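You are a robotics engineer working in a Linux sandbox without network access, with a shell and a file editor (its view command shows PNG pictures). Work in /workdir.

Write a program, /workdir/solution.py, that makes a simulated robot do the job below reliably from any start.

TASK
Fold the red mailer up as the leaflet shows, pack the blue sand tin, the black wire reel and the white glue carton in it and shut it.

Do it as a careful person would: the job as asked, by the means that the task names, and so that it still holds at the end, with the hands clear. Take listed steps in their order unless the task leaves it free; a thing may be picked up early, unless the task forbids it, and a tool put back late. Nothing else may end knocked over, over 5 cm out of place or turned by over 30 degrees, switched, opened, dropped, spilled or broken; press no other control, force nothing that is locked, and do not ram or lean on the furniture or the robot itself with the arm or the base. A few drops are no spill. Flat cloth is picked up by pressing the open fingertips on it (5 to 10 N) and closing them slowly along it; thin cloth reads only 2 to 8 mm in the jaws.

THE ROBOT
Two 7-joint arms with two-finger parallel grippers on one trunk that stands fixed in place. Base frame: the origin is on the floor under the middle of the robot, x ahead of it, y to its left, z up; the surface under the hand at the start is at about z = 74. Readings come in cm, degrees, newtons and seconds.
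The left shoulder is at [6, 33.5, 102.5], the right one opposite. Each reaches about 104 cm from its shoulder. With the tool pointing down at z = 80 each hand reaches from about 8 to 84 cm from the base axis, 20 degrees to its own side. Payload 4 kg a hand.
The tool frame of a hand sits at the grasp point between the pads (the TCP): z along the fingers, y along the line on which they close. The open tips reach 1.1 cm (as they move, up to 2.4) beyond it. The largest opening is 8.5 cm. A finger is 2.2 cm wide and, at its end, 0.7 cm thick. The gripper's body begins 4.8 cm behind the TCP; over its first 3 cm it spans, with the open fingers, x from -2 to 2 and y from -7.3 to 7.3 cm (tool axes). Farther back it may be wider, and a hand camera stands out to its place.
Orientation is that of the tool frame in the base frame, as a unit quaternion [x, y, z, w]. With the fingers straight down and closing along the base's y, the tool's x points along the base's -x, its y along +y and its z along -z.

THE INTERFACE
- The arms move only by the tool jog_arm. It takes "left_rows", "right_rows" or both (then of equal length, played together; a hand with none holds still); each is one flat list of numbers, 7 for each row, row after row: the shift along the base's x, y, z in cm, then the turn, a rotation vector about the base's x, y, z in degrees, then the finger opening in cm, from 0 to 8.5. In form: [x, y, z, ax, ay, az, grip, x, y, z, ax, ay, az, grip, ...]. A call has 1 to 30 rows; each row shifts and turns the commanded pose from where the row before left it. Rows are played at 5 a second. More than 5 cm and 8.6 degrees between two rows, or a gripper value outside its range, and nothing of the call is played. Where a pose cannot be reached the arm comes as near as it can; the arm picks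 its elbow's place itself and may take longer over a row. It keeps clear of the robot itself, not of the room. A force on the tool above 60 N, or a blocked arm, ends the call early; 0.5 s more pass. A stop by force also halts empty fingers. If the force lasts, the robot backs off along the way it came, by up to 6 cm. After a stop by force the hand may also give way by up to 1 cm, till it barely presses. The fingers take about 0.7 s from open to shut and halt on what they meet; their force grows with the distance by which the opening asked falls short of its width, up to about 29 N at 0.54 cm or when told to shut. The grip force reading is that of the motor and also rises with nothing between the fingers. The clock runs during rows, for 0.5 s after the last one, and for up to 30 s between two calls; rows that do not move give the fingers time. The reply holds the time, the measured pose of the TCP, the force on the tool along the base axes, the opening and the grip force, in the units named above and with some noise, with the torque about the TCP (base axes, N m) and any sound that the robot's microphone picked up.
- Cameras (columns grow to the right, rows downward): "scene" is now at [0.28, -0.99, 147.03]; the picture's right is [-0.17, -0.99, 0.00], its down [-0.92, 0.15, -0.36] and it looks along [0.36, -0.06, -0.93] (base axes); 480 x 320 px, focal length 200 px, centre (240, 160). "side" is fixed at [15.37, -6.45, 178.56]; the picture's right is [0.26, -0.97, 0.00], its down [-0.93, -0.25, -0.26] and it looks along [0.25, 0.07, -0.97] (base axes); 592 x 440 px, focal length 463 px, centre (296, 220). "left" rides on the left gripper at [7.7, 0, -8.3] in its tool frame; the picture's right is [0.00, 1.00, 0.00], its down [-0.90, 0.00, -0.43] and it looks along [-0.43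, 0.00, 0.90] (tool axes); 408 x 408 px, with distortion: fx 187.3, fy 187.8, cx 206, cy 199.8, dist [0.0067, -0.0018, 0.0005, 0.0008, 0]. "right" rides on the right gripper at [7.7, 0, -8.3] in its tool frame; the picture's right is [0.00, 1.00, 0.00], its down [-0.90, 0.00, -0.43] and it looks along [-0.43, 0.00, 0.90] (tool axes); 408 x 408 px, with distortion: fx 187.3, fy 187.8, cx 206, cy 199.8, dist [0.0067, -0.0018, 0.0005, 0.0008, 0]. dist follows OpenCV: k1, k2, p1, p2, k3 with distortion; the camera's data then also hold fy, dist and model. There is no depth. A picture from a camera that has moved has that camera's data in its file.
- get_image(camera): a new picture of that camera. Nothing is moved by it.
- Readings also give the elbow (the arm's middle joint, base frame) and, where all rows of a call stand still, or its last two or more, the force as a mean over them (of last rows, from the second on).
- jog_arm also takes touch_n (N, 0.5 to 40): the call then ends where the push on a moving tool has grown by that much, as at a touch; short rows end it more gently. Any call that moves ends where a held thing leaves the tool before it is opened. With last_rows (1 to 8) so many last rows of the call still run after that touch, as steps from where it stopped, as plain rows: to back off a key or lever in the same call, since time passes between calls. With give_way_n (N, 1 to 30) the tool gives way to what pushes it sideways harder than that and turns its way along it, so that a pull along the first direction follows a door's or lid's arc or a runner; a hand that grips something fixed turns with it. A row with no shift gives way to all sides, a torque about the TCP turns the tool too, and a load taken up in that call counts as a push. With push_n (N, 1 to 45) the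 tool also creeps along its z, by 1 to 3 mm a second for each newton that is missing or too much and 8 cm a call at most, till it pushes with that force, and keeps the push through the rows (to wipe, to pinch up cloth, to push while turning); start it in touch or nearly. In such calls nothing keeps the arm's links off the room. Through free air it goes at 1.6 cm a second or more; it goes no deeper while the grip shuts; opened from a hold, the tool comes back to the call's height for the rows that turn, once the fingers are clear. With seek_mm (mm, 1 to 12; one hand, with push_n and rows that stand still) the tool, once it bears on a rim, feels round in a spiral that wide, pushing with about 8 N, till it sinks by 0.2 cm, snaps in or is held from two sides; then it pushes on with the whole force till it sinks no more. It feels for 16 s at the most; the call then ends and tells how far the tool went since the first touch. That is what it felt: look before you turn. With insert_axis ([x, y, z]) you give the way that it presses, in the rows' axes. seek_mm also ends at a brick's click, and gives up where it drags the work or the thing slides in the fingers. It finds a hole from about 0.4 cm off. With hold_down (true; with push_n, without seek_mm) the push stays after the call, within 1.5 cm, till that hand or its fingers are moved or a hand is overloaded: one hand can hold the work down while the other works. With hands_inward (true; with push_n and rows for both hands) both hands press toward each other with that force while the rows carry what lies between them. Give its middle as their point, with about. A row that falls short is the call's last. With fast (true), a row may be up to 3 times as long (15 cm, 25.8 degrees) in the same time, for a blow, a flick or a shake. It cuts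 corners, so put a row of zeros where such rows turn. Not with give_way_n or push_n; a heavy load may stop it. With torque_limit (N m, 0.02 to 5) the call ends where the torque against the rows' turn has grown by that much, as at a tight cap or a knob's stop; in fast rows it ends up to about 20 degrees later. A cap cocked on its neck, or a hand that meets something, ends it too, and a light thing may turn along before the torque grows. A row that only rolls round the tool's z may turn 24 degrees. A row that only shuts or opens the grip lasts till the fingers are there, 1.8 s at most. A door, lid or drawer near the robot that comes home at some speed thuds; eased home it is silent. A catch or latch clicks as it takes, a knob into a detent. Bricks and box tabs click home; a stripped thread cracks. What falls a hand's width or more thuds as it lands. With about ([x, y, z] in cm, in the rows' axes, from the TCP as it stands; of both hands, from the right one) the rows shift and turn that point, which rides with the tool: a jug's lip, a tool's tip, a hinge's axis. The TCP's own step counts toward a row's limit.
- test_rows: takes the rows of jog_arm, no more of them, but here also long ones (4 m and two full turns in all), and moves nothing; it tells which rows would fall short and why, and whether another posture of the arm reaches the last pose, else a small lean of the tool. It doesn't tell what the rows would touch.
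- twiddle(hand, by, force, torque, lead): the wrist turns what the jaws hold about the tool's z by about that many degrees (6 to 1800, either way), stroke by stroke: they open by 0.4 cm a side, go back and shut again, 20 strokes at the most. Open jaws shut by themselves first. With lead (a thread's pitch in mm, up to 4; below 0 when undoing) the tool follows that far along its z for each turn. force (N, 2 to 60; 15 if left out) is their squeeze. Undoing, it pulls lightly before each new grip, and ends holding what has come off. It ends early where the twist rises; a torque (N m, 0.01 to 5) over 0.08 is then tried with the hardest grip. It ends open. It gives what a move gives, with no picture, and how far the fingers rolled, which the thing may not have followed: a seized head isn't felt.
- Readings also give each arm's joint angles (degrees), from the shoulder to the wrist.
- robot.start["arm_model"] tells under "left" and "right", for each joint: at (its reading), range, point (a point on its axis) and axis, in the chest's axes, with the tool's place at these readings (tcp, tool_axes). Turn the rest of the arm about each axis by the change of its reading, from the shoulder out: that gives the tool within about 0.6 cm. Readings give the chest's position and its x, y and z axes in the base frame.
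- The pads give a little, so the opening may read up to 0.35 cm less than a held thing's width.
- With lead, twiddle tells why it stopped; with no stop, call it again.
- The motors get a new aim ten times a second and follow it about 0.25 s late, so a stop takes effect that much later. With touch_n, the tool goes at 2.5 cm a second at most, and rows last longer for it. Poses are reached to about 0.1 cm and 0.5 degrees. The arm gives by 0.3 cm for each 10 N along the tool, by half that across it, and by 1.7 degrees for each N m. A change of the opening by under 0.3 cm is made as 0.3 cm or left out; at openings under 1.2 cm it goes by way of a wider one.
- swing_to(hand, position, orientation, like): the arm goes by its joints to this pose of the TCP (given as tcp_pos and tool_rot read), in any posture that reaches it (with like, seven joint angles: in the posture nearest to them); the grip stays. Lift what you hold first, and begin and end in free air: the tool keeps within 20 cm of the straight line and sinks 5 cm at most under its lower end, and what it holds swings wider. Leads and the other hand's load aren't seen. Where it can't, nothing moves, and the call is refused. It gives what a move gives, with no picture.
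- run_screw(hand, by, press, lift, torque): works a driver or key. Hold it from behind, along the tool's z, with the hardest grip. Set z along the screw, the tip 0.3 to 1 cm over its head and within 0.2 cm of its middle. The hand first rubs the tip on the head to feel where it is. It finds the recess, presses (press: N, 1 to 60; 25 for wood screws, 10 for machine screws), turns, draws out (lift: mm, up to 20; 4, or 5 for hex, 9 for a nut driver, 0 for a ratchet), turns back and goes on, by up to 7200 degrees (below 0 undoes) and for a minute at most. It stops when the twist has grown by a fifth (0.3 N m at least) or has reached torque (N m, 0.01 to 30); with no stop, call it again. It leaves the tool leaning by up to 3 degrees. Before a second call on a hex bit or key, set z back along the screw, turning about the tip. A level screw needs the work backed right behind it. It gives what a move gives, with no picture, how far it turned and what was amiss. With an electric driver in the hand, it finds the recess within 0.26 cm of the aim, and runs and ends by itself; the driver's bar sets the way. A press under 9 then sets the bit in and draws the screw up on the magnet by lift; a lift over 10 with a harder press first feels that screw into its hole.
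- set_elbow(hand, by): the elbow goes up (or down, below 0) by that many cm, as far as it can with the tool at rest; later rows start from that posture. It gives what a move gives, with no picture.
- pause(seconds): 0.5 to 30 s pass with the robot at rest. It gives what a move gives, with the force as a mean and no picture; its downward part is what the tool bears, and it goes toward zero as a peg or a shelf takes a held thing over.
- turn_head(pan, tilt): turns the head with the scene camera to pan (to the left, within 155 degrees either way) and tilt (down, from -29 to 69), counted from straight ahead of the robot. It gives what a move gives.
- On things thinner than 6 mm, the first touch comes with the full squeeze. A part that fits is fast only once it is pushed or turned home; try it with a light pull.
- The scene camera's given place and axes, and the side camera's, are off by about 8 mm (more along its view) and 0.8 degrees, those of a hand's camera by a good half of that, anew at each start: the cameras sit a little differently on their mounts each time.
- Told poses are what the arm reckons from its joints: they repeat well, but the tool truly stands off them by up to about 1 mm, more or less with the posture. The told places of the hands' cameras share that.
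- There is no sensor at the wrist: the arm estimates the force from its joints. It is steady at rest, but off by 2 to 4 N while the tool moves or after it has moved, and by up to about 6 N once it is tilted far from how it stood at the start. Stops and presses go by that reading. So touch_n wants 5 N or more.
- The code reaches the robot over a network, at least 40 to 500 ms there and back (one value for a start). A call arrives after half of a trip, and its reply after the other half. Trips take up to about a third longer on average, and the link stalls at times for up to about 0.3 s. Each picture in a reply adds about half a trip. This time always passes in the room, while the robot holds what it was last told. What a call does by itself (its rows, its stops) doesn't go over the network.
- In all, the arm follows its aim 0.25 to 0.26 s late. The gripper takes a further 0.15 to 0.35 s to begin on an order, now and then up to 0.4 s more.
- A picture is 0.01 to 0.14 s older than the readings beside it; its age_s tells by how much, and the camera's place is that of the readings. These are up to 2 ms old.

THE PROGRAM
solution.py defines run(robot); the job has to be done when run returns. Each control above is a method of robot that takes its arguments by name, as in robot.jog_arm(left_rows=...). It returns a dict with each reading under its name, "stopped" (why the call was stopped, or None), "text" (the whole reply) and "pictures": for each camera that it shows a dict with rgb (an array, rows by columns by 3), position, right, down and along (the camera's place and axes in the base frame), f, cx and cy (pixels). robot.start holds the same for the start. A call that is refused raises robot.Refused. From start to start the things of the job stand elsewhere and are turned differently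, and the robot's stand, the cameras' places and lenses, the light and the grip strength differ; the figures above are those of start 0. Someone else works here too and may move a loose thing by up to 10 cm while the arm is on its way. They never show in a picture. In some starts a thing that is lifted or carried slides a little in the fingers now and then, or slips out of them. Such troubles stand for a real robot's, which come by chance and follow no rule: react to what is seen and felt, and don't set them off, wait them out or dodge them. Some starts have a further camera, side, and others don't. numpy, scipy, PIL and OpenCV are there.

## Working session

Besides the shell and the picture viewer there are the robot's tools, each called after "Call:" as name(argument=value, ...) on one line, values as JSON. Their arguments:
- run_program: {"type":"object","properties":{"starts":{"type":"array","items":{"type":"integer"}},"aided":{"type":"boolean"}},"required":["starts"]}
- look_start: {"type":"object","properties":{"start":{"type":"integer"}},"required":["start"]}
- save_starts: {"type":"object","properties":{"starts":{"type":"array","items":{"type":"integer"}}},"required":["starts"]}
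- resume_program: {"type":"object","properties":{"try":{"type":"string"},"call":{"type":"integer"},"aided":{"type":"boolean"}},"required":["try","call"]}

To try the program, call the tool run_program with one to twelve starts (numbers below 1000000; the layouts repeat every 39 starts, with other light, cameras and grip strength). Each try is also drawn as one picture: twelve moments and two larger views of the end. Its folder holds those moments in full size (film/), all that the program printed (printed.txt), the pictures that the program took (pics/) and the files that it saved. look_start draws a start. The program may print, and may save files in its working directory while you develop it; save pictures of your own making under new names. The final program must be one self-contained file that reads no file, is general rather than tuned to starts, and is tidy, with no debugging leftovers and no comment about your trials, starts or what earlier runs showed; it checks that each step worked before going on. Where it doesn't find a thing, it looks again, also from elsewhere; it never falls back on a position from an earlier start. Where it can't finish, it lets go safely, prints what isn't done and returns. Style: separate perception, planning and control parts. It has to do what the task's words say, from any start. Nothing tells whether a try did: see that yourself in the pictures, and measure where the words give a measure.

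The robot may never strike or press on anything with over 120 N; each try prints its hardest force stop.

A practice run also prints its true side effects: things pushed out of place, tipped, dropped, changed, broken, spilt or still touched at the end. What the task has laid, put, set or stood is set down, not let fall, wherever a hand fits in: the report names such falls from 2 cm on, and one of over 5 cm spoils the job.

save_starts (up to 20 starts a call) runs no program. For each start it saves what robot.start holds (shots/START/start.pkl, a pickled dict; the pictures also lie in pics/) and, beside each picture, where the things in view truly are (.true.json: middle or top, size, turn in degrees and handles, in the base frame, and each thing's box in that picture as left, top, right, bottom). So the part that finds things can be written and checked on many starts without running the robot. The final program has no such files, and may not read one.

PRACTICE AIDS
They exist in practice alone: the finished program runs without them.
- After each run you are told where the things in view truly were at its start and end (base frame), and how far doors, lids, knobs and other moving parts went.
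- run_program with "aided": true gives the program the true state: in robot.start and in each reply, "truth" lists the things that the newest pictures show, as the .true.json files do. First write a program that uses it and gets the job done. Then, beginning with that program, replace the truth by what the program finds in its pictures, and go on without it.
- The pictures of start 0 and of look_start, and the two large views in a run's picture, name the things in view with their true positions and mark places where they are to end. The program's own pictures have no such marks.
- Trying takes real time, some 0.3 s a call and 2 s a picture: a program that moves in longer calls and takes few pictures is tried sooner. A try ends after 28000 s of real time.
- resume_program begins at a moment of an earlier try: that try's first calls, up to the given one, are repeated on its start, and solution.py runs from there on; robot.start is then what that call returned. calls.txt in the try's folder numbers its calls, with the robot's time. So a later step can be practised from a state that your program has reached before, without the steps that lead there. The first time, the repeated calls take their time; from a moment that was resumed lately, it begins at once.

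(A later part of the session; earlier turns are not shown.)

```bash
cd /workdir && cat src/c_plan.py
```

```text
# ======================================================================================
# Planning
# ======================================================================================

FINGER_SIDE, FINGER_BACK = 1.1, 0.6     # from the middle of the shut tips to their faces
WRIST = 31.0                            # behind the TCP
SHOULDERS = {hand: np.array([6.0, 33.5 * sign, 102.5]) for hand, sign in HANDS.items()}
EASY_REACH = 28.0, 70.0                 # from shoulder to wrist
UPPER_ARM, FOREARM = 42.0, 31.4
PLATE = 18.2                            # the least x for a finger on the table, ahead of the robot's plate
LOW_GRIP, HIGH_GRIP = 2.3, 3.5          # on the front wall of the empty and of the packed mailer
DEEP = -4.0                             # an aim under the table, for a hand that stops by its force
CLEAR = 8.0                             # the height at which the goods pass over the walls

Pose = namedtuple('Pose', 'hand place axes grip')
Berth = namedtuple('Berth', 'x y tilt lean')
BERTHS = {'blue sand tin': Berth(2.3, -3.9, 8, 12),
          'black wire reel': Berth(2.3, 2.7, -2, 12),
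          'white glue carton': Berth(-2.7, 0.0, 0, -5)}


class Move:
    """Paths that the hands follow together, waypoint by waypoint, in rows of at most step cm and turn degrees.

    It ends with a wait of so many seconds. With touch, meeting that force is a trouble; with laden, losing
    what the fingers hold is one. With press, the hand goes no further than where it bears that force.
    """

    def __init__(self, *paths, step=4.0, turn=8.0, wait=0.0, touch=None, laden=False, press=None):
        self.paths = [[path] if isinstance(path, Pose) else path for path in paths]
        self.step, self.turn, self.wait = step, turn, wait
        self.touch, self.laden, self.press = touch, laden, press


def tool_axes(turn, lean):
    """Fingers down, the camera turned away from +x, and the wrist leant toward +x and +y."""
    return turn_about(X, -lean[1]) @ turn_about(Y, lean[0]) @ turn_about(Z, turn) @ turn_about(X, 180)


def tip_reach(grip):
    """How far the fingertips stand beyond the TCP at this opening."""
    return np.sqrt(5.75 ** 2 - (grip / 2 - 0.57) ** 2) - 3.32


def leading_corner(axes, way):
    """From the middle of the shut tips to their corner that leads when they move this way."""
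    return axes[:, :2] @ (np.clip(6 * (way @ axes[:, :2]), -1, 1) * (FINGER_SIDE, FINGER_BACK))


class Frame:
    """Makes a hand's poses from places of its fingertips in the mailer's frame.

    Unless told otherwise, the frame is mirrored so that +y is the side of the mailer next to that hand.
    """

    def __init__(self, mailer, hand, mirror=None):
        self.hand = hand
        self.mirror = mirror or HANDS[hand] * (1 if abs(wrapped(mailer['heading'])) < 90 else -1)
        self.origin = np.array([mailer['x'], mailer['y'], TABLE])
        self.axes = turn_about(Z, mailer['heading'])

    def __call__(self, tip, turn=0, lean=(0, 0), grip=0.0, lead=None, pitch=0):
        """With lead, tip is the place of the corner that leads that way; pitch turns the tool about y."""
        axes = turn_about(Y, pitch) @ tool_axes(turn, lean)
        tip = np.asarray(tip, float) - (0 if lead is None else leading_corner(axes, lead))
        flip = np.diag([1, self.mirror, 1])
        axes = self.axes @ flip @ axes @ flip
        return Pose(self.hand, self.origin + self.axes @ flip @ tip - tip_reach(grip) * axes[:, 2], axes, grip)


def reach_margin(poses):
    """By how much the worst of these poses lies within easy reach, the upper arm short of upright."""
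    wrists = np.array([pose.place - WRIST * pose.axes[:, 2] - SHOULDERS[pose.hand] for pose in poses])
    spans, from_above = np.linalg.norm([wrists, wrists - UPPER_ARM * Z], axis=2)
    return min(spans.min() - EASY_REACH[0], EASY_REACH[1] - spans.max(), from_above.min() - FOREARM - 8)


def easier(plan):
    """Of the plans for the two hands, the one that the arms reach better."""
    return max((list(plan(hand)) for hand in HANDS), key=lambda moves: reach_margin(poses_of(moves)))


def lookout(spot, hand, turn=0, outward=35, distance=30.0):
    """A pose from which the hand's camera sees a spot, leant ahead or back as far as the arm needs it."""
    at = Frame({**spot, 'heading': 0}, hand)
    poses = [at(4 * Z - distance * tool_axes(turn, (ahead, outward))[:, 2], turn, (ahead, outward))
             for ahead in sorted(range(-35, 21, 5), key=abs)]
    return max(poses, key=lambda pose: min(reach_margin([pose]), 0))


def poses_of(moves):
    return [pose for move in moves for path in move.paths for pose in path]


def work_place(room, heading):
    """Where on the table the arms reach the mailer well, and its flaps have room."""
    behind = LID_REACH + 2 if heading == 0 else WIDTH
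    ahead = WIDTH + 1 if heading == 270 else DEPTH + 1
    return {'x': max(min(49.0, room.far - behind), room.near + ahead),
            'y': max(room.right + FLAP_REACH + 2.5, 12.0), 'heading': heading}


def within_reach(place, y_limit, poses):
    """The place, moved toward y_limit as far as the arms need it to reach the poses that go with it."""
    places = [{**place, 'y': y} for y in np.linspace(place['y'], y_limit, 7)]
    return max(places, key=lambda place: min(reach_margin(poses(place)), 0))


def packing_place(room):
    return within_reach(work_place(room, 180), room.right + 16,
                        lambda place: [pose for name in GOODS for pose in way_in(place, name, 0)])


def shutting_place(room):
    return within_reach(work_place(room, 270), 24, lambda place: poses_of(shut_lid(place)))


# ---------------------------------------------------------------- front and back wall

def bear_down(pose, force):
    """Presses on the card with a force, however much the arm gives where it stands."""
    return Move(pose, step=0.25, press=force)


def on_base(at, x, z=DEEP):
    """The pose that holds the base down, in line with the push on the front wall."""
    return at((x, 2.5, z), lean=(10, 40), lead=-Z)


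def edge_is_free(mailer):
    """Whether a finger can stand on the table in front of the blank, clear of the robot's own plate."""
    return all(Frame(mailer, hand)((-13.3, -2.5, 0)).place[0] > PLATE for hand in HANDS)


def draw_away(mailer):
    """Presses on the blank and draws it away from the robot and the goods; it follows about half of the way."""
    at = Frame({**mailer, 'heading': 0}, 'left')
    yield Move([at((-1, -4, z), lean=(10, 20), lead=-Z) for z in (10, 0.8)])
    yield Move([at((x, y, -0.5), lean=(10, 20), lead=-Z) for x, y in ((-1, -4), (-1, 1), (3, 6))], step=1)
    yield Move([at((3, 6, z), lean=(10, 20), lead=-Z) for z in (0.8, 10)])


def lift_front_wall(mailer, hand, squeeze):
    """Holds the base down, and lifts the front wall by friction on its edge until the crease gives."""
    at, aid = Frame(mailer, hand), Frame(mailer, OTHER[hand])

    def on_edge(angle, depth, lean, height=SKIN + 0.08):
        (c, s), (u, v) = cos_sin(angle), cos_sin(lean)
        x = -DEPTH - (END_WALL - depth) * c - FINGER_SIDE * u + height * v
        z = SKIN + (END_WALL - depth * (angle > 20)) * s - FINGER_SIDE * v - height * u
        return at((x, -2.5, z), lean=(-lean, 0))

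    yield Move([at((-13.3, -2.5, z)) for z in (10, 0.8)], [on_base(aid, 2, z) for z in (10, 0.8)])
    yield Move(at((-13.1, -2.5, -0.05)), on_base(aid, 1.4, -0.7), step=0.6)
    yield bear_down(on_base(aid, 1.4), 38)
    yield Move([on_edge(0, 0, 0), on_edge(0, squeeze, 1.5 * squeeze)],
               [on_base(aid, 1.4), on_base(aid, 1.4 - 0.4 * squeeze)], step=0.4)
    yield Move([on_edge(angle, depth, lean) for angle, depth, lean in (
        (2, squeeze, 7), (4, squeeze, 12), (6, squeeze, 16), (9, squeeze, 18), (13, squeeze, 18), (18, squeeze, 18),
        (25, squeeze, 16), (32, squeeze, 14), (40, 1.8, 10), (50, 1.4, 5), (58, 1.0, 0))], step=0.3, turn=2.5, wait=1)
    yield Move([at((-13, -2.5, 4.7)), at((-13, -2.5, 5)), at((-12, 5, 14))],
               [on_base(aid, 1.4, z) for z in (DEEP, 0.8, 10)])


def fold_front_wall(mailer, hand):
    """Presses the front wall so far over the base that it springs back to upright."""
    at, aid = Frame(mailer, hand), Frame(mailer, OTHER[hand])

    def on_edge(angle, depth=0.8, drop=1.3):
        c, s = cos_sin(angle)
        return at((-DEPTH - (END_WALL - depth) * c - FINGER_SIDE, 5, END_WALL * s - drop))

    def on_face(angle, depth=0.2):
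        c, s = cos_sin(angle)
        push = np.array([s, 0, c])
        return at((-DEPTH - 4.7 * c, 5, SKIN + 4.7 * s) + (depth - SKIN) * push, lead=push)

    yield Move([at((-13.6, 5, z)) for z in (10, 0.8)], [on_base(aid, 2, z) for z in (10, 0.8)])
    yield Move(at((-13.4, 5, 0.2)), on_base(aid, 1.4, -0.7), step=0.6)
    yield bear_down(on_base(aid, 1.4), 27)
    yield Move([on_edge(12, 0.7, 1.05), *map(on_edge, range(22, 93, 10)), *map(on_face, range(100, 151, 10))])
    yield Move([on_face(160), on_face(165, 1.3)], step=0.4, press=30, wait=6)
    yield Move([*map(on_face, range(150, 89, -10)), at((-9.5, 5, 4.7)), at((-9.5, 7, 13))])
    yield Move([on_base(aid, 1.4, 0.8), on_base(aid, 2, 12)])


def front_wall_middle(mailer):
    """Where open fingers come down to have the front wall between them, however it leans."""
    return -DEPTH - 0.7 * END_WALL * cos_sin(mailer['front wall'])[0]


def crease_back_wall(mailer, hand):
    """Holds the back wall down, and swings the base up by the front wall until the crease gives."""
    at, aid = Frame(mailer, hand), Frame(mailer, OTHER[hand])

    def on_back_wall(y, z):
        return aid((9.8, y, z), lean=(0, 35), lead=-Z)

    def swung(angle):
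        (c, s), (u, v) = cos_sin(angle), cos_sin(angle / 4)
        return at((DEPTH - 2 * DEPTH * c + 2.06 * v, 3, SKIN + 2 * DEPTH * s + 2.06 * u), -90, (angle / 4, 0))

    yield Move(at((front_wall_middle(mailer), 3, 12), -90, grip=5), on_back_wall(12, 14))
    yield Move(at((front_wall_middle(mailer), 3, 3.5), -90, grip=5), touch=15)
    yield Move(swung(0), on_back_wall(9, 6), wait=0.8)
    yield Move([on_back_wall(5, z) for z in (4, 0.8, -0.9)])
    yield Move([swung(angle) for angle in range(10, 71, 10)], wait=3, laden=True)
    yield Move([on_back_wall(5, 1), on_back_wall(18, 8), on_back_wall(22, 16)], laden=True)
    yield Move([swung(angle) for angle in range(60, -1, -10)], laden=True)
    yield Move(at((-DEPTH, 3, 3.5), -90, grip=4), wait=0.4)
    yield Move(at((-DEPTH, 5, 13), -90, grip=4))


def behind_lid(at, angle, radius=12.2, y=11.2, lean=55, turn=-80, depth=0.0):
    """The pose that pushes the lid and back wall, raised by this angle, from behind; at first by a wing."""
    c, s = cos_sin(angle)
    push, lean = np.array([-s, 0, c]), (-8 * (lean > 25), lean)
    depth -= SKIN + leading_corner(tool_axes(turn, lean), push) @ push
    return at((DEPTH + radius * c, y, SKIN + radius * s) + depth * push, turn, lean)


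def raise_back_wall(mailer, hand):
    """Holds the base down, and sweeps the lid up from below a wing."""
    at, aid = Frame(mailer, hand), Frame(mailer, OTHER[hand])

    def beside_wall(z):
        return aid((-2, 7.5, z), 90, (-5, 33), lead=-Z)

    yield Move([at((0, 22, 16), -90, (-8, 30)), at((17, 20, 8), -90, (-8, 55)), at((17.5, 17, 1.8), -90, (-8, 55))],
               [aid((-2, 16, 16), 90, (0, 30)), *map(beside_wall, (10, 0.8, -0.5))])
    yield bear_down(beside_wall(DEEP), 24)
    yield Move([at((17.5, 10.8, 1.8), -90, (-8, 55)), *(behind_lid(at, angle) for angle in range(20, 109, 8))], wait=2)
    yield Move([*(behind_lid(at, angle) for angle in range(100, 39, -10)), behind_lid(at, 40, y=20)])
    yield Move([behind_lid(at, 45, y=22), at((2, 24, 20), -60, (0, 35))], [beside_wall(3), beside_wall(12)])


def fold_back_wall(mailer, hand):
    """Holds a side flap down, slides down behind the lid, and presses the back wall over the base."""
    at, aid = Frame(mailer, hand), Frame(mailer, OTHER[hand])

    def on_flap(z):
        return aid((-2.5, 14.6, z), 90, (0, 35), 3.6, lead=-Z)

    way = [*(behind_lid(at, angle, turn=np.interp(angle, (70, 120), (-80, 0))) for angle in range(40, 126, 10)),
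           behind_lid(at, 128, 8.3, 7.6, 42, 0), behind_lid(at, 132, 5.8, 5.5, 30, 0),
           *(behind_lid(at, angle, 4.3, 4, 15, 0) for angle in (135, 142, 150))]
    yield Move([at((2, 24, 20), -60, (0, 35)), behind_lid(at, 35, y=21), behind_lid(at, 35)],
               [on_flap(z) for z in (12, 1.2, -0.5)])
    yield bear_down(on_flap(DEEP), 27)
    yield Move(way, step=2.5)
    yield Move([behind_lid(at, 158, 4.2, 4, 15, 0), behind_lid(at, 165, 4.2, 4, 15, 0, 1.4)],
               step=0.4, press=30, wait=8)
    yield Move([*way[:2:-1], at((13, 20, 14), -60, (-8, 45))], step=2.5)
    yield Move(at((2, 24, 20), -40, (0, 30)), on_flap(12))


def carry(mailer, hand, goal, room, height):
    """Takes the mailer by its front wall to a goal; it turns where its flaps are clear of other things."""
    start, end = (np.array([place[key] for key in PLACE], float) for place in (mailer, goal))
    end[2] = start[2] + wrapped(end[2] - start[2] - 45) + 45
    x, y = max(start[0], min(end[0], room.far - FLAP_REACH - 2)), max(start[1], end[1])
    stations = np.array([start, (start[0], y, start[2]), (x, y, start[2]), (x, y, end[2]), end])
    if abs(end[2] - start[2]) < 45:
        stations = stations[[0, 1, 4]]
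    turn = min((-90, 90), key=lambda turn: abs(wrapped((start[2] + end[2]) / 2 + turn + 30 * HANDS[hand])))

    def held(place, lift=0.0, grip=0.0, x=-DEPTH):
        return Frame(dict(zip(PLACE, place)), hand, 1)((x, 0, height + lift), turn, grip=grip)

    sign = HANDS[OTHER[hand]]
    aside = {'x': end[0], 'y': sign * max(sign * start[1] + 5, sign * end[1] + 11)}
    wall = front_wall_middle(mailer)
    yield Move([held(start, 11, 4.5, -7), held(start, 5, 4.5, wall)], lookout(aside, OTHER[hand], outward=25))
    yield Move(held(start, 1.2, 4.5, wall), touch=15)
    yield Move(held(start, -0.1), wait=0.8)
    yield Move([held(place) for a, b in zip(stations, stations[1:])
                for place in np.linspace(a, b, 2 + int(abs(b[2] - a[2]) / 5))[1:]], step=2, turn=5, laden=True)
    yield Move(held(end, 1.0, 3.5), wait=0.6)
    yield Move([held(end, 5, 3.5), held(end, 11, 3.5, -7), lookout(goal, hand)])


# ---------------------------------------------------------------- ears and side walls

def on_front_wall(at, height, lift=0.0, grip=0.0, roll=0, x=-DEPTH):
    """The pose that holds the front wall while the other hand works; open, it comes and goes along itself."""
    return at((x - max(lift - 11, 0) * 0.3, 2 + 0.3 * lift * (grip > 0), height + lift), 90, (0, 18 + roll), grip)


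def take_hold(mailer, hand, height):
    at, wall = Frame(mailer, hand), front_wall_middle(mailer)
    yield Move([on_front_wall(at, height, lift, 4.5, x=wall) for lift in (22, 11, 5)])
    yield Move(on_front_wall(at, height, 1.2, 4.5, x=wall), touch=15)
    yield Move(on_front_wall(at, height), wait=0.8)


def let_go(mailer, hand, height):
    at = Frame(mailer, hand)
    yield Move(on_front_wall(at, height, 1.2, 3.5), wait=0.4)
    yield Move([on_front_wall(at, height, lift, 3.5) for lift in (11, 22)])


def fold_ears(mailer, hand):
    """Sweeps both ears of one side so far in that they spring back to the side wall's line."""
    at = Frame(mailer, hand)
    for end, lean in ((1, (-20, 28)), (-1, (0, 28))):
        def on_ear(angle):
            c, s = cos_sin(angle)
            push = np.array([-end * c, -s, 0])
            touch = (end * (DEPTH - 4.3 * s), EAR_CREASE + 4.3 * c, 1.5) - SKIN * push
            return at(touch - leading_corner(tool_axes(90, lean), push) * (1, 1, 0), 90, lean)

        yield Move([at(tip, 90, lean) for tip in ((0, 20, 11), (end * 11.5, 18, 8), (end * 11.5, 13.4, 1.5))], step=3)
        yield Move([on_ear(angle) for angle in np.linspace(0, 154, 16)], step=1.5, wait=5)
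        yield Move([*map(on_ear, range(140, 59, -10)), at((0, 16, 4), 90, lean), at((0, 19, 10), 90, lean)], step=2)
    yield Move(at((-2, 22, 17), 150, (0, 25)))


def right_back_wall(at):
    """Nudges the back wall upright by a wing; while it leans out, its ears stand in the way of the side walls."""
    def behind_wing(x, y):
        return at((x, y, 12.5), 150, (0, 55), lead=-X)

    yield Move([behind_wing(10, 20), behind_wing(10, 11.5)], step=3)
    yield Move(behind_wing(4.4, 11.5), step=1, wait=1)
    yield Move([behind_wing(7, 11.5), behind_wing(7, 19)], step=2)


def roll_side_wall(mailer, hand):
    """Scoops a side flap up, which the holding hand raises a little, rolls it over the ears and pinches it shut."""
    at, held = Frame(mailer, hand), Frame(mailer, OTHER[hand])

    def middle(y, z, lean=0.0, grip=0.0, x=-0.5):
        return at((x, y, z), 180, (0, lean), grip)

    def corner(y, z, lean, x):
        u, v = cos_sin(lean)
        return middle(y + FINGER_BACK * u, z - FINGER_BACK * v, lean, 0, x)

    def under_flap(angle):
        c, s = cos_sin(angle)
        radius = np.interp(angle, (65, 87), (10.9, 7.9))
        return corner(WIDTH + radius * c + SKIN * s, SKIN + radius * s - SKIN * c,
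                      np.interp(angle, (15, 33), (36, 45)), np.interp(angle, (40, 80), (-3.5, -1.5)))

    def past_wall_top(angle, radius=1.4, lean=45):
        c, s = cos_sin(91 + angle)
        radius += WALL_TOP
        return corner(WIDTH - 0.1 + radius * c + SKIN * s, RIM + radius * s - SKIN * c, lean, -1.5)

    def astride(angle, grip=None, radius=3.4):
        """The inner finger bears on the inner wall, which points this way; the outer one backs the outer wall."""
        c, s = cos_sin(angle)
        lean = min(20, (270 - angle) * 0.35)
        across = np.array(cos_sin(-lean))
        touch = (WIDTH, RIM) + WALL_TOP * np.array(cos_sin(min(angle, 182))) + radius * np.array([c, s])
        touch += SKIN * np.array([s, -c]) + FINGER_BACK * across * (angle < 180 - lean)
        grip = (WIDTH + 0.17 - touch[0]) / across[0] if grip is None else grip
        return middle(*(touch + grip / 2 * across), lean, grip)

    def pinch(y, z, lean=0):
        return middle(y, z, lean, 1.0)._replace(grip=0.0)

    yield from right_back_wall(at)
    yield Move(middle(24, 12, 30, 0, -3.5))
    yield Move(corner(22.5, 2.2, 36, -3.5), on_front_wall(held, LOW_GRIP, 2.5, roll=4), step=2)
    yield Move(corner(20.3, 2.2, 36, -3.5), step=1.5)
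    yield Move(on_front_wall(held, LOW_GRIP), step=0.7)
    yield Move([under_flap(angle) for angle in (17, 25, 33, 41, 49, 57, 65, 72, 78, 83, 87, 90)], step=1.5)
    yield Move([past_wall_top(angle) for angle in range(10, 61, 10)], step=0.3, wait=0.6)
    yield Move([past_wall_top(60, 2.3, 35), astride(148, 0)], step=0.5)
    yield Move([astride(148, 0.6 * i) for i in range(1, 8)], wait=0.4)
    yield Move([*(astride(angle, 4.3) for angle in (160, 170, 180)), *map(astride, (190, 200, 210))], step=0.35, turn=3)
    yield Move([astride(angle, radius=np.interp(angle, (210, 250), (3.4, 4.9))) for angle in range(215, 251, 5)],
               step=0.25, turn=3)
    yield Move(middle(8.6, 1.15, 0, 1.8)._replace(grip=0.0), step=0.3, wait=0.8)
    yield Move([pinch(8.8, 1.3, 4), pinch(9, 1.3), pinch(9, 1.15)], step=0.3, turn=2, wait=0.4)
    yield Move(middle(9, 1.4, 0, 3.2), wait=0.6)
    yield Move(middle(9, 8, 0, 3.2))
    yield from seat_side_wall(mailer, hand, 0.0)


def seat_side_wall(mailer, hand, x):
    """Presses on the top of a rolled side wall, so that its tabs click into their slots."""
    at = Frame(mailer, hand)
    yield Move([at((x, 8.55, z), 180) for z in (10, 7)], step=2.5)
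    yield Move(at((x, 8.55, 5.1), 180), step=0.3, wait=0.6)
    yield Move([at((x, 8.55, 10), 180), at((-2, 20, 18), 170, (0, 20))])


# ---------------------------------------------------------------- the goods

def item_pose(name, bottom, axes, grip):
    """The pose that holds an item with these axes at this place, leant as its berth needs it."""
    lean = BERTHS[name].lean
    tool = axes @ tool_axes(0, (lean, 0))
    tip = bottom + axes @ (-0.75 * np.tan(np.radians(lean)), 0, 1.1)
    return Pose('right', tip - tip_reach(GOODS[name].length) * tool[:, 2], tool, grip)


def berth_place(mailer, name, x=None, y=None):
    """The middle of an item's berth, or of another place in the mailer's frame."""
    berth, at = BERTHS[name], Frame(mailer, 'right')
    return at.origin + at.axes @ (berth.x if x is None else x, berth.y if y is None else y, CARD)


def berth_pose(mailer, name, lift, grip, x=None, y=None):
    """The pose that holds an item over its berth, tilted so that the hand clears the side wall."""
    tilt = BERTHS[name].tilt
    lift += GOODS[name].length / 2 * abs(cos_sin(tilt)[1])
    axes = turn_about(Z, mailer['heading'] + 180) @ turn_about(X, tilt)
    return item_pose(name, berth_place(mailer, name, x, y) + lift * Z, axes, grip)


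def grasp_pose(name, found, turn, lift):
    return item_pose(name, found.place + lift * Z, turn_about(Z, turn), min(GOODS[name].length + 1.8, 8.5))


def grasp_turn(name, found, neighbours):
    """The hand's turn for taking an item: within reach, clear of its neighbours, and not far from straight."""
    def merit(turn):
        pose = grasp_pose(name, found, turn, 4)
        tips = [found.place + sign * (pose.grip / 2 + 0.4) * pose.axes[:, 1] for sign in (-1, 1)]
        gaps = [np.linalg.norm((tip - place)[:2]) for tip in tips for place in neighbours]
        margin = reach_margin([pose, *hover_poses(name, found, turn)])
        return min([5.0] + gaps) + min(margin, 0) - abs(turn - 20) / 150

    turns = range(-90, 151, 10) if GOODS[name].round else found.heading + np.array([-90, 90, 270])
    return max((turn for turn in turns if -95 <= turn <= 150), key=merit)


def search_spots(mailer, room):
    """Places to look for the goods from: beside the mailer first, then all round it."""
    x, y = room.near + 18, room.right - 10
    return [{'x': x + dx, 'y': y + dy} for dx, dy in ((0, 0), (8, -6), (-8, -6))] + [
        {'x': mailer['x'] + 8, 'y': mailer['y'] - 5}]


def raised(pose, lift):
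    return pose._replace(place=pose.place + lift * Z)


def hover_poses(name, found, turn):
    """Two poses over an item, so far apart that their pictures tell how high it stands."""
    pose = grasp_pose(name, found, turn, 11)
    return [pose._replace(place=pose.place + shift * pose.axes[:, 1]) for shift in (-5, 5)]


def pick_up(name, found, turn):
    shut = grasp_pose(name, found, turn, 0)._replace(grip=GOODS[name].length - 0.5)
    yield Move(grasp_pose(name, found, turn, 3.5))
    yield Move(grasp_pose(name, found, turn, 0), step=0.6, touch=12)
    yield Move(shut, wait=0.8)
    yield Move(raised(shut, TABLE + CLEAR - found.place[2]), step=2, laden=True)


def way_in(mailer, name, grip):
    """The way of an item in over the side wall, well away from the lid, to above its berth."""
    return [berth_pose(mailer, name, CLEAR, grip, -2.7, 21), berth_pose(mailer, name, CLEAR, grip, -2.7),
            berth_pose(mailer, name, CLEAR, grip)]


def lower(pose):
    """Lowers a held item to where it is to stand, ever more slowly, feeling for what lies below."""
    lifts = 4, 3.4, 2.8, 2.2, *np.linspace(1.8, 0, 7)
    yield Move([raised(pose, lift) for lift in lifts], step=1, touch=10, laden=True)


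def release(mailer, name, pose):
    free = pose._replace(grip=GOODS[name].length + 0.6)
    yield Move(free, wait=0.6)
    yield Move([raised(free, 4), *way_in(mailer, name, free.grip)[::-1]], step=3)


# ---------------------------------------------------------------- the lid

def fold_tuck_flap(mailer, hand):
    """Grips the tuck flap from the side and bends it; the spring that is left will hold the lid shut."""
    at = Frame(mailer, hand)

    def on_flap(angle, y=6.0, grip=0.0):
        c, s = cos_sin(angle)
        return at((DEPTH - 3.2 * s, y, RIM + LID + 3.2 * c), 90, (0, 82), grip, pitch=-angle)

    yield Move([at((3, 22, 22), 120, (0, 45), 5), on_flap(0, 14, 5)])
    yield Move(on_flap(0, 6, 5), step=2)
    yield Move(on_flap(0), wait=0.8)
    yield Move([on_flap(angle) for angle in np.linspace(8, 112, 14)], turn=6)
    yield Move([on_flap(angle) for angle in np.linspace(104, 60, 7)])
    yield Move(on_flap(60, grip=2.5), wait=0.6)
    yield Move([on_flap(60, 16, 2.5), at((6, 21, 20), 100, (0, 55))])


def fold_wing(mailer, hand):
    """Sweeps a wing in and pinches it against the lid, so that it springs back to square."""
    at = Frame(mailer, hand)
    u, v = cos_sin(70)

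    def on_wing(angle, out=0.0):
        c, s = cos_sin(angle)
        x = DEPTH - 3.6 * s + SKIN * c + FINGER_BACK * np.clip((100 - angle) / 20, 0, 1)
        grip = min(4.3, DEPTH + 0.2 - x) if angle > 100 else 4.3
        y = WING_CREASE + 3.6 * c + SKIN * s + out
        return at((x + grip / 2, y + FINGER_SIDE * u, 10.3 - FINGER_SIDE * v), 90, (0, 70), grip)

    yield Move([at((7, 22, 17), 120, (0, 50)), on_wing(-25, 8), on_wing(-25)], step=3)
    yield Move([on_wing(angle) for angle in range(-10, 101, 10)], step=0.7)
    yield Move([on_wing(angle) for angle in np.linspace(107, 158, 8)], step=0.3, wait=4)
    yield Move([*map(on_wing, (148, 138, 128, 118, 108, 100, 80)), on_wing(70, 4)], step=0.7)
    yield Move([on_wing(70, 9), at((0, 23, 18), 140, (0, 40))])


def shut_lid(mailer):
    """One finger on the lid and one on the tuck flap steer both in, while the other hand backs the mailer."""
    at, aid = Frame(mailer, 'left', 1), Frame(mailer, 'right', 1)

    def astride(gape, bend, on_lid, on_flap, slack=0.0, lift=0.0, spread=0.0):
        """The lid gapes and its flap is bent by these angles; the fingers touch them so far from their crease."""
        lid, flap = (np.array([-c, s]) for c, s in (cos_sin(gape), cos_sin(gape - bend)))
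        crease = (DEPTH, RIM) + LID * lid
        upper = crease - on_lid * lid + SKIN * np.array([lid[1], -lid[0]])
        lower = crease + on_flap * flap + SKIN * np.array([flap[1], -flap[0]])
        across = (upper - lower) / np.linalg.norm(upper - lower)
        upper, lower = upper + slack * across, lower - spread * across
        x, z = (upper + lower) / 2
        lean = -np.degrees(np.arctan2(across[1], across[0]))
        return at((x, 0, z + lift), 90, (lean, 0), np.linalg.norm(upper - lower))

    def backing(x, z, lean=55):
        return aid((x, 0, z), 90, (lean, 0), lead=-X)

    stages = np.array([(90, 55, 0.3, 3.9, 1.0, 1.5), (87, 65, 0.8, 3.9, 1.0, 0), (85, 85, 1.5, 3.9, 1.0, 0),
                       (85, 104, 2.5, 3.9, 0.3, 0), (70, 108, 2.8, 3.8, 0, 0), (50, 116, 3.2, 3.6, 0, 0),
                       (33, 124, 3.6, 3.2, 0, 0), (22, 120, 3.6, 2.7, 0, 0), (14, 110, 3.3, 1.9, 0, 0)])
    yield Move([backing(20, 16, 30), backing(12, 5), backing(DEPTH + SKIN, 3)], step=3)
    yield Move([astride(*stages[0, :5], 7), astride(*stages[0])], step=3)
    yield Move([astride(*stage) for a, b in zip(stages, stages[1:]) for stage in np.linspace(a, b, 7)[1:]],
               step=0.8, turn=4, wait=0.4)
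    yield Move([astride(*stages[-1], 0.4 * i) for i in range(1, 9)], wait=0.4)
    yield Move([astride(gape, 96 + gape, 3.3, 1.2 + 0.05 * gape, spread=3.2) for gape in (11, 8, 5, 2, 0, -2, -4)],
               step=0.5, wait=4)
    yield Move([astride(-4, 92, 3.3, 1.0, lift=lift, spread=3.2) for lift in (1, 8)],
               [backing(8, 3.5), backing(20, 16, 30)], step=2)
```

```bash
cd /workdir && cat src/d_control.py src/z_dev.py
```

```text
# ======================================================================================
# Control
# ======================================================================================

ROWS_PER_CALL, ROWS_PER_SECOND = 30, 5
ELBOW_UP = np.array([40.0, 25, 0, 90, 0, 65, 0])        # joint angles from which postures are sought
ELBOW_LIMITS = np.array([-39.0, 112.0])                 # the lowest y and z that an elbow should take
HEAD_ROOM = 12.0                                        # from an elbow to the mast that bears the head
AMPLE_EASE = 10.0
FREE_AIR = TABLE + 24                                   # above the standing lid


class ArmModel:
    """The kinematics of one arm, from the joint axes that the robot tells."""

    def __init__(self, start, hand):
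        model, chest = start['arm_model'][hand], np.array(start['chest axes'], float)
        self.zero, self.ranges = np.array(model['at'], float), np.array(model['range'], float)
        self.points = model['point'] @ chest + start['chest position']
        self.joint_axes = model['axis'] @ chest
        self.joint_axes /= np.linalg.norm(self.joint_axes, axis=1, keepdims=True)
        self.tcp = model['tcp'] @ chest + start['chest position']
        self.tool = Rotation.from_matrix((model['tool_axes'] @ chest).T).as_matrix()

    def forward(self, joints):
        """The tool's place and axes at these joint angles, and each joint's place and axis."""
        turn, shift, points, axes = np.eye(3), np.zeros(3), [], []
        for point, axis, angle in zip(self.points, self.joint_axes, joints - self.zero):
            points.append(turn @ point + shift)
            axes.append(turn @ axis)
            turn = turn @ turn_about(axis, angle)
            shift = points[-1] - turn @ point
        return turn @ self.tcp + shift, turn @ self.tool, np.array(points), np.array(axes)

    def solve(self, joints, pose, steps, elbow_pull=np.zeros(3)):
        """The joint angles that reach a pose with the least motion, the elbow drawn along elbow_pull."""
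        for _ in range(steps):
            place, tool, points, axes = self.forward(joints)
            miss = np.concatenate([(pose.place - place) / 30, np.radians(turn_between(tool, pose.axes))])
            slopes = np.vstack([np.cross(axes, place - points).T / 30, axes.T])
            inverse = slopes.T @ np.linalg.inv(slopes @ slopes.T + 1e-4 * np.eye(6))
            pull = np.cross(axes, points[3] - points) @ elbow_pull * (np.arange(7) < 3)
            change = inverse @ miss + 0.01 * (pull - inverse @ slopes @ pull)
            joints = joints + np.degrees(change) * 0.3 / max(np.abs(change).max(), 0.3)
        return joints

    def ease(self, joints):
        """How far a posture is from being cramped: a joint near its end, or the elbow low or far out."""
        to_ends = np.minimum(joints - self.ranges[:, 0], self.ranges[:, 1] - joints)[[0, 2, 4, 5, 6]]
        return min(to_ends.min() - 10, 2 * (self.forward(joints)[2][3, 1:] - ELBOW_LIMITS).min())

    def least_ease(self, joints, poses):
        """The least ease on the way through these poses; a straight wrist or an elbow at the head lessens it too."""
        least = AMPLE_EASE
        for pose in poses:
            joints = self.solve(joints, pose, 6)
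            from_mast = np.hypot(*self.forward(joints)[2][3, :2])
            least = min(least, self.ease(joints), (joints[5] - 5) / 2, from_mast - HEAD_ROOM)
        return least

    def best_posture(self, pose, ahead=()):
        """The joint angles for a pose, with the elbow up, from which the poses ahead are reached most easily."""
        postures = [wrapped(self.solve(ELBOW_UP, pose, 200, Z + outward * HANDS[pose.hand] * Y))
                    for outward in (0.15, 0, 0.3, -0.15, -0.3)]
        return max(postures, key=lambda joints: self.least_ease(joints, [pose, *ahead]))

    def easy_rows(self, joints, poses):
        """How many of these poses the arm follows before its posture gets cramped."""
        before = self.ease(joints)
        for count, pose in enumerate(poses):
            joints = self.solve(joints, pose, 3)
            now = self.ease(joints)
            if now < min(0, before - 0.3):
                return count
            before = now
        return len(poses)


def pose_between(start, goal, share):
    axes = turn_about(turn_between(start.axes, goal.axes), share) @ start.axes
    return goal._replace(place=start.place + share * (goal.place - start.place), axes=axes)


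def row_between(start, goal):
    return np.concatenate([goal.place - start.place, turn_between(start.axes, goal.axes), [goal.grip]])


def gap_between(first, second):
    return sum(np.linalg.norm(first[hand].place - second[hand].place) for hand in HANDS)


def fill_in(start, waypoints, move):
    """The poses of both hands, row by row, through the waypoints."""
    track = []
    for goal in waypoints:
        rows = np.array([row_between(start[hand], goal[hand]) for hand in HANDS])
        length = max(np.linalg.norm(rows[:, :3], axis=1).max() / move.step,
                     np.linalg.norm(rows[:, 3:6], axis=1).max() / move.turn)
        count = max(int(np.ceil(length - 0.03)), 1)
        track += [{hand: pose_between(start[hand], goal[hand], (i + 1) / count) for hand in HANDS}
                  for i in range(count)]
        start = goal
    return track


class Arms:
    """Plays moves on the robot, and keeps track of what the hands were told since they were last parked."""

    def __init__(self, robot):
        self.robot, self.readings, self.clicks = robot, robot.start, 0
        self.models = {hand: ArmModel(robot.start, hand) for hand in HANDS}
        self.aims = {hand: self.pose(hand) for hand in HANDS}
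        self.trail, self.floors = [self.aims], dict.fromkeys(HANDS, 0.0)

    def call(self, control, **arguments):
        try:
            reply = getattr(self.robot, control)(**arguments)
        except self.robot.Refused as refusal:
            raise Trouble(f'the robot refused: {refusal}') from refusal
        self.readings = {**self.readings, **reply}
        self.clicks += sum(line.count('click') for line in reply['text'].splitlines() if line.startswith('heard'))
        return reply

    def view(self, camera):
        return View(camera, self.call('get_image', camera=camera)['pictures'][camera])

    def opening(self, hand):
        return float(np.clip(self.readings[f'{hand}_gripper_width'], 0, 8.5))

    def joints(self, hand):
        return np.array(self.readings[f'{hand}_joint angles'], float)

    def pose(self, hand):
        axes = Rotation.from_quat(self.readings[f'{hand}_tool_rot']).as_matrix()
        grip = self.opening(hand)
        return Pose(hand, np.array(self.readings[f'{hand}_tcp_pos'], float), axes, grip * (grip > 1.2))

    def park(self, *poses):
        """Goes to poses in free air, by the joints if the straight way fails, and sets the aims right there."""
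        try:
            self.play([Move(*poses)])
        except Trouble as trouble:
            print(f'Going another way: {trouble}')
            self.back_off()
            for pose in poses:
                self.swing(pose, self.models[pose.hand].best_posture(pose))
        self.aims = {**self.aims, **{pose.hand: self.pose(pose.hand)._replace(grip=pose.grip) for pose in poses}}
        self.trail, self.floors = [self.aims], dict.fromkeys(HANDS, 0.0)

    def swing(self, pose, joints):
        reply = self.call('swing_to', hand=pose.hand, position=pose.place.tolist(),
                          orientation=Rotation.from_matrix(pose.axes).as_quat().tolist(), like=joints.tolist())
        self.aims = {**self.aims, pose.hand: self.pose(pose.hand)._replace(grip=self.aims[pose.hand].grip)}
        if reply['stopped']:
            raise Trouble(reply['stopped'])

    def get_ready(self, hand, ahead):
        """Changes the posture of an arm where it stands, if that makes the poses ahead easier to reach."""
        model = self.models[hand]
        enough = model.least_ease(self.joints(hand), ahead) + 3
        if enough < AMPLE_EASE:
            joints = model.best_posture(self.aims[hand], ahead)
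            if model.least_ease(joints, ahead) > enough:
                self.swing(self.aims[hand], joints)

    def play(self, moves):
        moves = list(moves)
        for hand in HANDS:
            ahead = [pose for pose in poses_of(moves) if pose.hand == hand]
            if ahead and self.aims[hand].place[2] > FREE_AIR:
                self.get_ready(hand, ahead)
        for move in moves:
            self.make(move)

    def make(self, move):
        paths = [[raised(pose, max(self.floors[pose.hand] - pose.place[2], 0)) for pose in path] for path in move.paths]
        waypoints = [{**self.aims, **{path[0].hand: path[min(i, len(path) - 1)] for path in paths}}
                     for i in range(max(map(len, paths)))]
        (self.press if move.press else self.follow)(waypoints, move)

    def follow(self, waypoints, move):
        waypoints = waypoints + waypoints[-1:] * round(move.wait * ROWS_PER_SECOND)
        while waypoints:
            track = fill_in(self.aims, waypoints, move)
            waypoints = track[self.jog(self.uncramped(track[:ROWS_PER_CALL]), move):]

    def press(self, waypoints, move):
        """Goes on row by row while the force is under the move's limit; till it is parked, the hand goes no lower."""
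        hand = move.paths[0][0].hand
        for row in fill_in(self.aims, waypoints, move):
            if np.linalg.norm(self.readings[f'{hand}_contact_force']) < move.press:
                self.jog([row], move)
        self.floors[hand] = self.aims[hand].place[2]
        if move.wait:
            self.call('pause', seconds=move.wait)

    def uncramped(self, track):
        """The first part of a track that the arms follow at ease; an elbow is moved if that part is too short."""
        def easy_rows():
            return min((self.models[hand].easy_rows(self.joints(hand), [row[hand] for row in track]), hand)
                       for hand in HANDS)

        count, hand = easy_rows()
        if count < min(3, len(track)):
            if self.aims[hand].place[2] > FREE_AIR:
                self.get_ready(hand, [row[hand] for row in track])
            else:
                self.call('set_elbow', hand=hand, by=20.0)
            count = max(easy_rows()[0], 4)
        return track if count >= len(track) else track[:count - 1]

    def jog(self, track, move):
        """Plays a track in one call, and tells how many of its rows are done."""
        rows = {hand: np.array([row_between(a[hand], b[hand]) for a, b in zip([self.aims] + track, track)])
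                for hand in HANDS}
        busy = {hand for hand in HANDS if np.abs(rows[hand][:, :6]).max() > 1e-3}
        busy |= {path[0].hand for path in move.paths}
        arguments = {f'{hand}_rows': rows[hand].round(5).ravel().tolist() for hand in busy}
        reply = self.call('jog_arm', **arguments, **({'touch_n': move.touch} if move.touch else {}))
        stop = reply['stopped']
        row = re.search(r'row (\d+)', stop or '')
        done = int(row[1]) if row else len(track)
        self.trail += track[:done]
        if not stop and 'out of reach' not in reply['text']:
            self.aims = track[-1]
            return done
        self.aims = {hand: self.pose(hand)._replace(grip=track[done - 1][hand].grip) for hand in HANDS}
        if not stop:
            if gap_between(self.aims, track[-1]) > 2.5:
                raise Trouble('a hand fell short')
            return done
        if 'as much as was asked' in stop:
            raise Touched('a hand met something')
        if 'held thing left' not in stop:
            raise Trouble(stop)
        if move.laden:
            raise Slipped('the fingers lost their hold')
        return done

    def retrace(self):
        """Goes back the way that the hands came, from the row nearest to where they stand."""
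        way = self.trail[::-1]
        while len(way) > 1 and gap_between(self.aims, way[1]) <= gap_between(self.aims, way[0]):
            way.pop(0)
        self.play([Move(*([row[hand] for row in way] for hand in HANDS))])

    def back_off(self):
        """Opens the fingers a little, and draws both hands back along themselves and then up."""
        paths = []
        for hand in HANDS:
            pose = self.pose(hand)
            low = pose.place[2] < FREE_AIR
            pose = pose._replace(grip=min(self.opening(hand) + 1.3, 8.5))
            back = pose.place - 7 * low * pose.axes[:, 2]
            paths.append([pose] * 4 + [pose._replace(place=back),
                                       pose._replace(place=np.append(back[:2], max(back[2], TABLE + 27)))])
        self.play([Move(*paths, step=2)])

    def recover(self, trouble):
        """Gets the hands clear: back along their way if they can, else straight up."""
        ways = [self.back_off] if isinstance(trouble, Slipped) else [self.retrace, self.back_off]
        for way in ways:
            with suppress(Trouble):
                return way()


# ---------------- dev hooks (not part of the final program)
import time as _time, builtins as _b
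_LOG=[None]
def print(*a,loud=False):
    if LOCAL[0]: return _b.print(*a)
    if _LOG[0] is None: _LOG[0]=open('log.txt','w')
    _b.print(*a,file=_LOG[0],flush=True)
    if loud or str(a[0]).startswith(('STOP','DONE','Back')): _b.print(*a)
TRUTH={}; SEEN=set(); LOCAL=[False]; T0=_time.time()
def _ab(n): return ''.join(w[0] for w in n.split()) if n!='lid' else n
def _note(reply):
    SEEN.clear()
    for t in reply.get('truth',[]): n=t['name'].replace('red mailer ',''); TRUTH[n]=t; SEEN.add(n)
def _true(m):
    t=TRUTH['red mailer']; return {**m,'x':t['centre'][0],'y':t['centre'][1],'heading':m['heading']+wrapped(t['yaw']+90-m['heading']),**{n:TRUTH[n]['now'] for n in FOLDS if n in TRUTH and 'now' in TRUTH[n]},**({'base':0} if LOCAL[0] else {})}
_call=Arms.call
def call(self,control,**kw):
    r=_call(self,control,**kw); _note(r)
    ex=[l for l in r['text'].split('\n') if l.startswith(('heard','touch:','WARN'))]
    if control=='set_elbow': print(f"   elbow {kw['hand']} t={r['t']:.0f}",np.round(r[kw['hand']+'_elbow']).astype(int),np.round(r[kw['hand']+'_joint angles']).astype(int))
    if control=='jog_arm' and 'out of reach' in r['text']: ex+=[l[:260] for l in r['text'].split('\n') if 'out of reach' in l]
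    if control=='swing_to': ex.append(f"swing {kw['hand']} {np.round(r[kw['hand']+'_joint angles']).astype(int)} off {np.abs(np.array(r[kw['hand']+'_joint angles'])-kw['like']).max():.0f}")
    if not LOCAL[0] and 'right_elbow' in r:
        if r['right_elbow'][1]<-39.5: ex.append(f"ELBOW {np.round(r['right_elbow'])}")
        for h in HANDS:
            if r[h+'_joint angles'][5]<15: ex.append(f"Q6 {h} {r[h+'_joint angles'][5]:.0f}")
    if r['stopped']: ex.append('STOP '+r['stopped'][:70])
    if ex: print(f"   t={r['t']:.0f}",*ex)
    return r
Arms.call=call
_track=track_mailer; _last={}
def track_mailer(views,mailer,worked):
    t0=_time.time()
    m,share=(_true(mailer),1.0) if LOCAL[0] else _track(views,mailer,worked)
    out=f" see{len(views)} t={JOB[0].arms.readings['t']:.0f} ({m['x']:.1f},{m['y']:.1f},{m['heading']:.0f}) q={share:.2f}"
    if 'red mailer' in TRUTH:
        t=_true(m); out+='' if LOCAL[0] else f" err({m['x']-t['x']:.2f},{m['y']-t['y']:.2f},{m['heading']-t['heading']:.1f})"
        out+=' '+' '.join(f"{_ab(n)}={m[n]:.0f}"+('' if LOCAL[0] else f"/{t[n]:.0f}") for n in FOLDS if n in worked or abs(m[n]-_last.get(n,0))>4 or(n in SEEN and abs(m[n]-t[n])>6))
    else: out+=' '+' '.join(f"{_ab(n)}={m[n]:.0f}" for n in FOLDS if n in worked or abs(m[n]-_last.get(n,0))>4)
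    _last.update(m)
    if len(views)>1 or not LOCAL[0]: print(out)
    if not LOCAL[0]: _dump('track',views,mailer,worked,m)
    return m,share
_N=[0]
def _dump(kind,views,*rest):
    import pickle
    _N[0]+=1; pickle.dump(([v.raw for v in views],rest,dict(TRUTH),set(SEEN)),open(f'{_N[0]:03d}_{kind}.pkl','wb'))
_vinit=View.__init__
def vinit(self,camera,picture): _vinit(self,camera,picture); self.raw=(camera,picture)
View.__init__=vinit
_find=match_item
def match_item(views,mounts,name,region,cell,level):
    t=TRUTH.get(name); xr,yr=region
    if LOCAL[0]:
        c=np.array(t['centre'])-GOODS[name].height/2*Z
        return Found(c,t['yaw'],float(xr[0]<c[0]<xr[1] and yr[0]<c[1]<yr[1]))
    f=_find(views,mounts,name,region,cell,level); _dump('item',views,mounts,name,xr,yr,cell)
    e=f"err{np.round(f.place+GOODS[name].height/2*Z-t['centre'],2)}"+('' if GOODS[name].round else f" {wrapped(2*(f.heading-t['yaw']))/2:.0f}") if t and name in SEEN else ''
    if f.score>0.15 or cell<0.2: print(f"  {name.split()[-1]} c{cell} {np.round(f.place,1)} s={f.score:.2f} {e}")
    return f
_fi=find_item
def find_item(views,mounts,name,region,cell): return match_item(views,mounts,name,region,cell,0) if LOCAL[0] else _fi(views,mounts,name,region,cell)
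_cal=calibrate
def calibrate(views,mailer):
    m,share=(_true(mailer),1.0) if LOCAL[0] else _cal(views,mailer)
    if not LOCAL[0]:
        _dump('cal',views,mailer)
        print(f" cal q={share:.2f}",*[np.round([m[k] for k in mount_keys(h)],2) for h in HANDS],*([np.round([m[k]-_true(m)[k] for k in PLACE],2)] if TRUTH else []))
    return m,share
_room=find_room
def find_room(views,mailer):
    r=_room(views[:3] if LOCAL[0] else views,JOB[1] if LOCAL[0] else mailer); print(' room',*np.round(r)); return r
_search=search_mailer
def search_mailer(views,mailer):
    if LOCAL[0] and views[0].camera!='scene': return mailer
    m=_search(views,mailer)
    if LOCAL[0]: JOB.append(_cal(views,m)[0])
    return m
_view=Arms.view
def view(self,camera):
    if LOCAL[0]: v=View.__new__(View); v.camera='none'; return v
    return _view(self,camera)
Arms.view=view
JOB=[]; FIRST,LAST,RESUME=0,99,None
def run(robot):
    LOCAL[0]=type(robot).__name__=='Sim'; _note(robot.start); job=Job(robot); JOB.append(job)
    if RESUME: RESUME(job)
    for number,(what,step) in list(enumerate(job.steps()))[FIRST:LAST+1]:
        print(f"[{number}] {what} t={job.arms.readings['t']:.0f}")
        if not LOCAL[0]: __import__('pickle').dump((job.mailer,job.room and tuple(job.room)),open(f'state{number}.pkl','wb'))
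        try: step()
        except Trouble as trouble:
            print('STOPPED',trouble)
            with suppress(Trouble): job.arms.back_off()
            return
    print('DONE',f"t={job.arms.readings['t']:.0f}")
VERBOSE=[0]; NOISE=[0.0]; _seen={}; _rng=np.random.default_rng(0)
def fm(v,n): return '('+','.join(f'{x+0.0:.{n}f}' for x in np.round(v,n)+0.0)+')'
_play=Arms.play; _make=Arms.make; _I=[0]
def play(self,moves): _I[0]=-1; _play(self,moves)
def make(self,mv):
        _I[0]+=1; i=_I[0]
        try: _make(self,mv)
        finally:
          if VERBOSE[0] or not LOCAL[0]:
            m=JOB[0].mailer; F=turn_about(Z,m['heading']); o=np.array([m['x'],m['y'],TABLE]); out=f"    {i} t={self.readings['t']:.0f}"
            for p in mv.paths:
                h=p[0].hand; q=self.pose(h); w=self.opening(h); out+=f" {h[0].upper()}{fm((q.place+q.axes[:,2]*tip_reach(w)-o)@F,1)}F{fm(self.readings[h+'_contact_force']@F,0)}"+(f'g{w:.2f}' if abs(w-p[-1].grip)>0.12 else '')
            if 'red mailer' in TRUTH:
                t=_true(m); b=np.r_[((np.array([t['x'],t['y'],TABLE])-o)@F)[:2],t['heading']-m['heading']]
                if abs(b-_seen.get('b',0)).max()>0.15: out+=' box'+fm(b,1); _seen['b']=b
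                for n in FOLDS:
                    if abs(t[n]-_seen.get(n,0))>2.5: out+=f' {_ab(n)}={t[n]:.0f}'; _seen[n]=t[n]
            print(out)
Arms.play=play; Arms.make=make
_tm=track_mailer
def track_mailer(views,mailer,worked):
    m,q=_tm(views,mailer,worked)
    if LOCAL[0] and NOISE[0]:
        m={**m,'x':m['x']+NOISE[0]*_rng.uniform(-1,1),'y':m['y']+NOISE[0]*_rng.uniform(-1,1),'heading':m['heading']+NOISE[0]*4*_rng.uniform(-1,1)}
    return m,q
```

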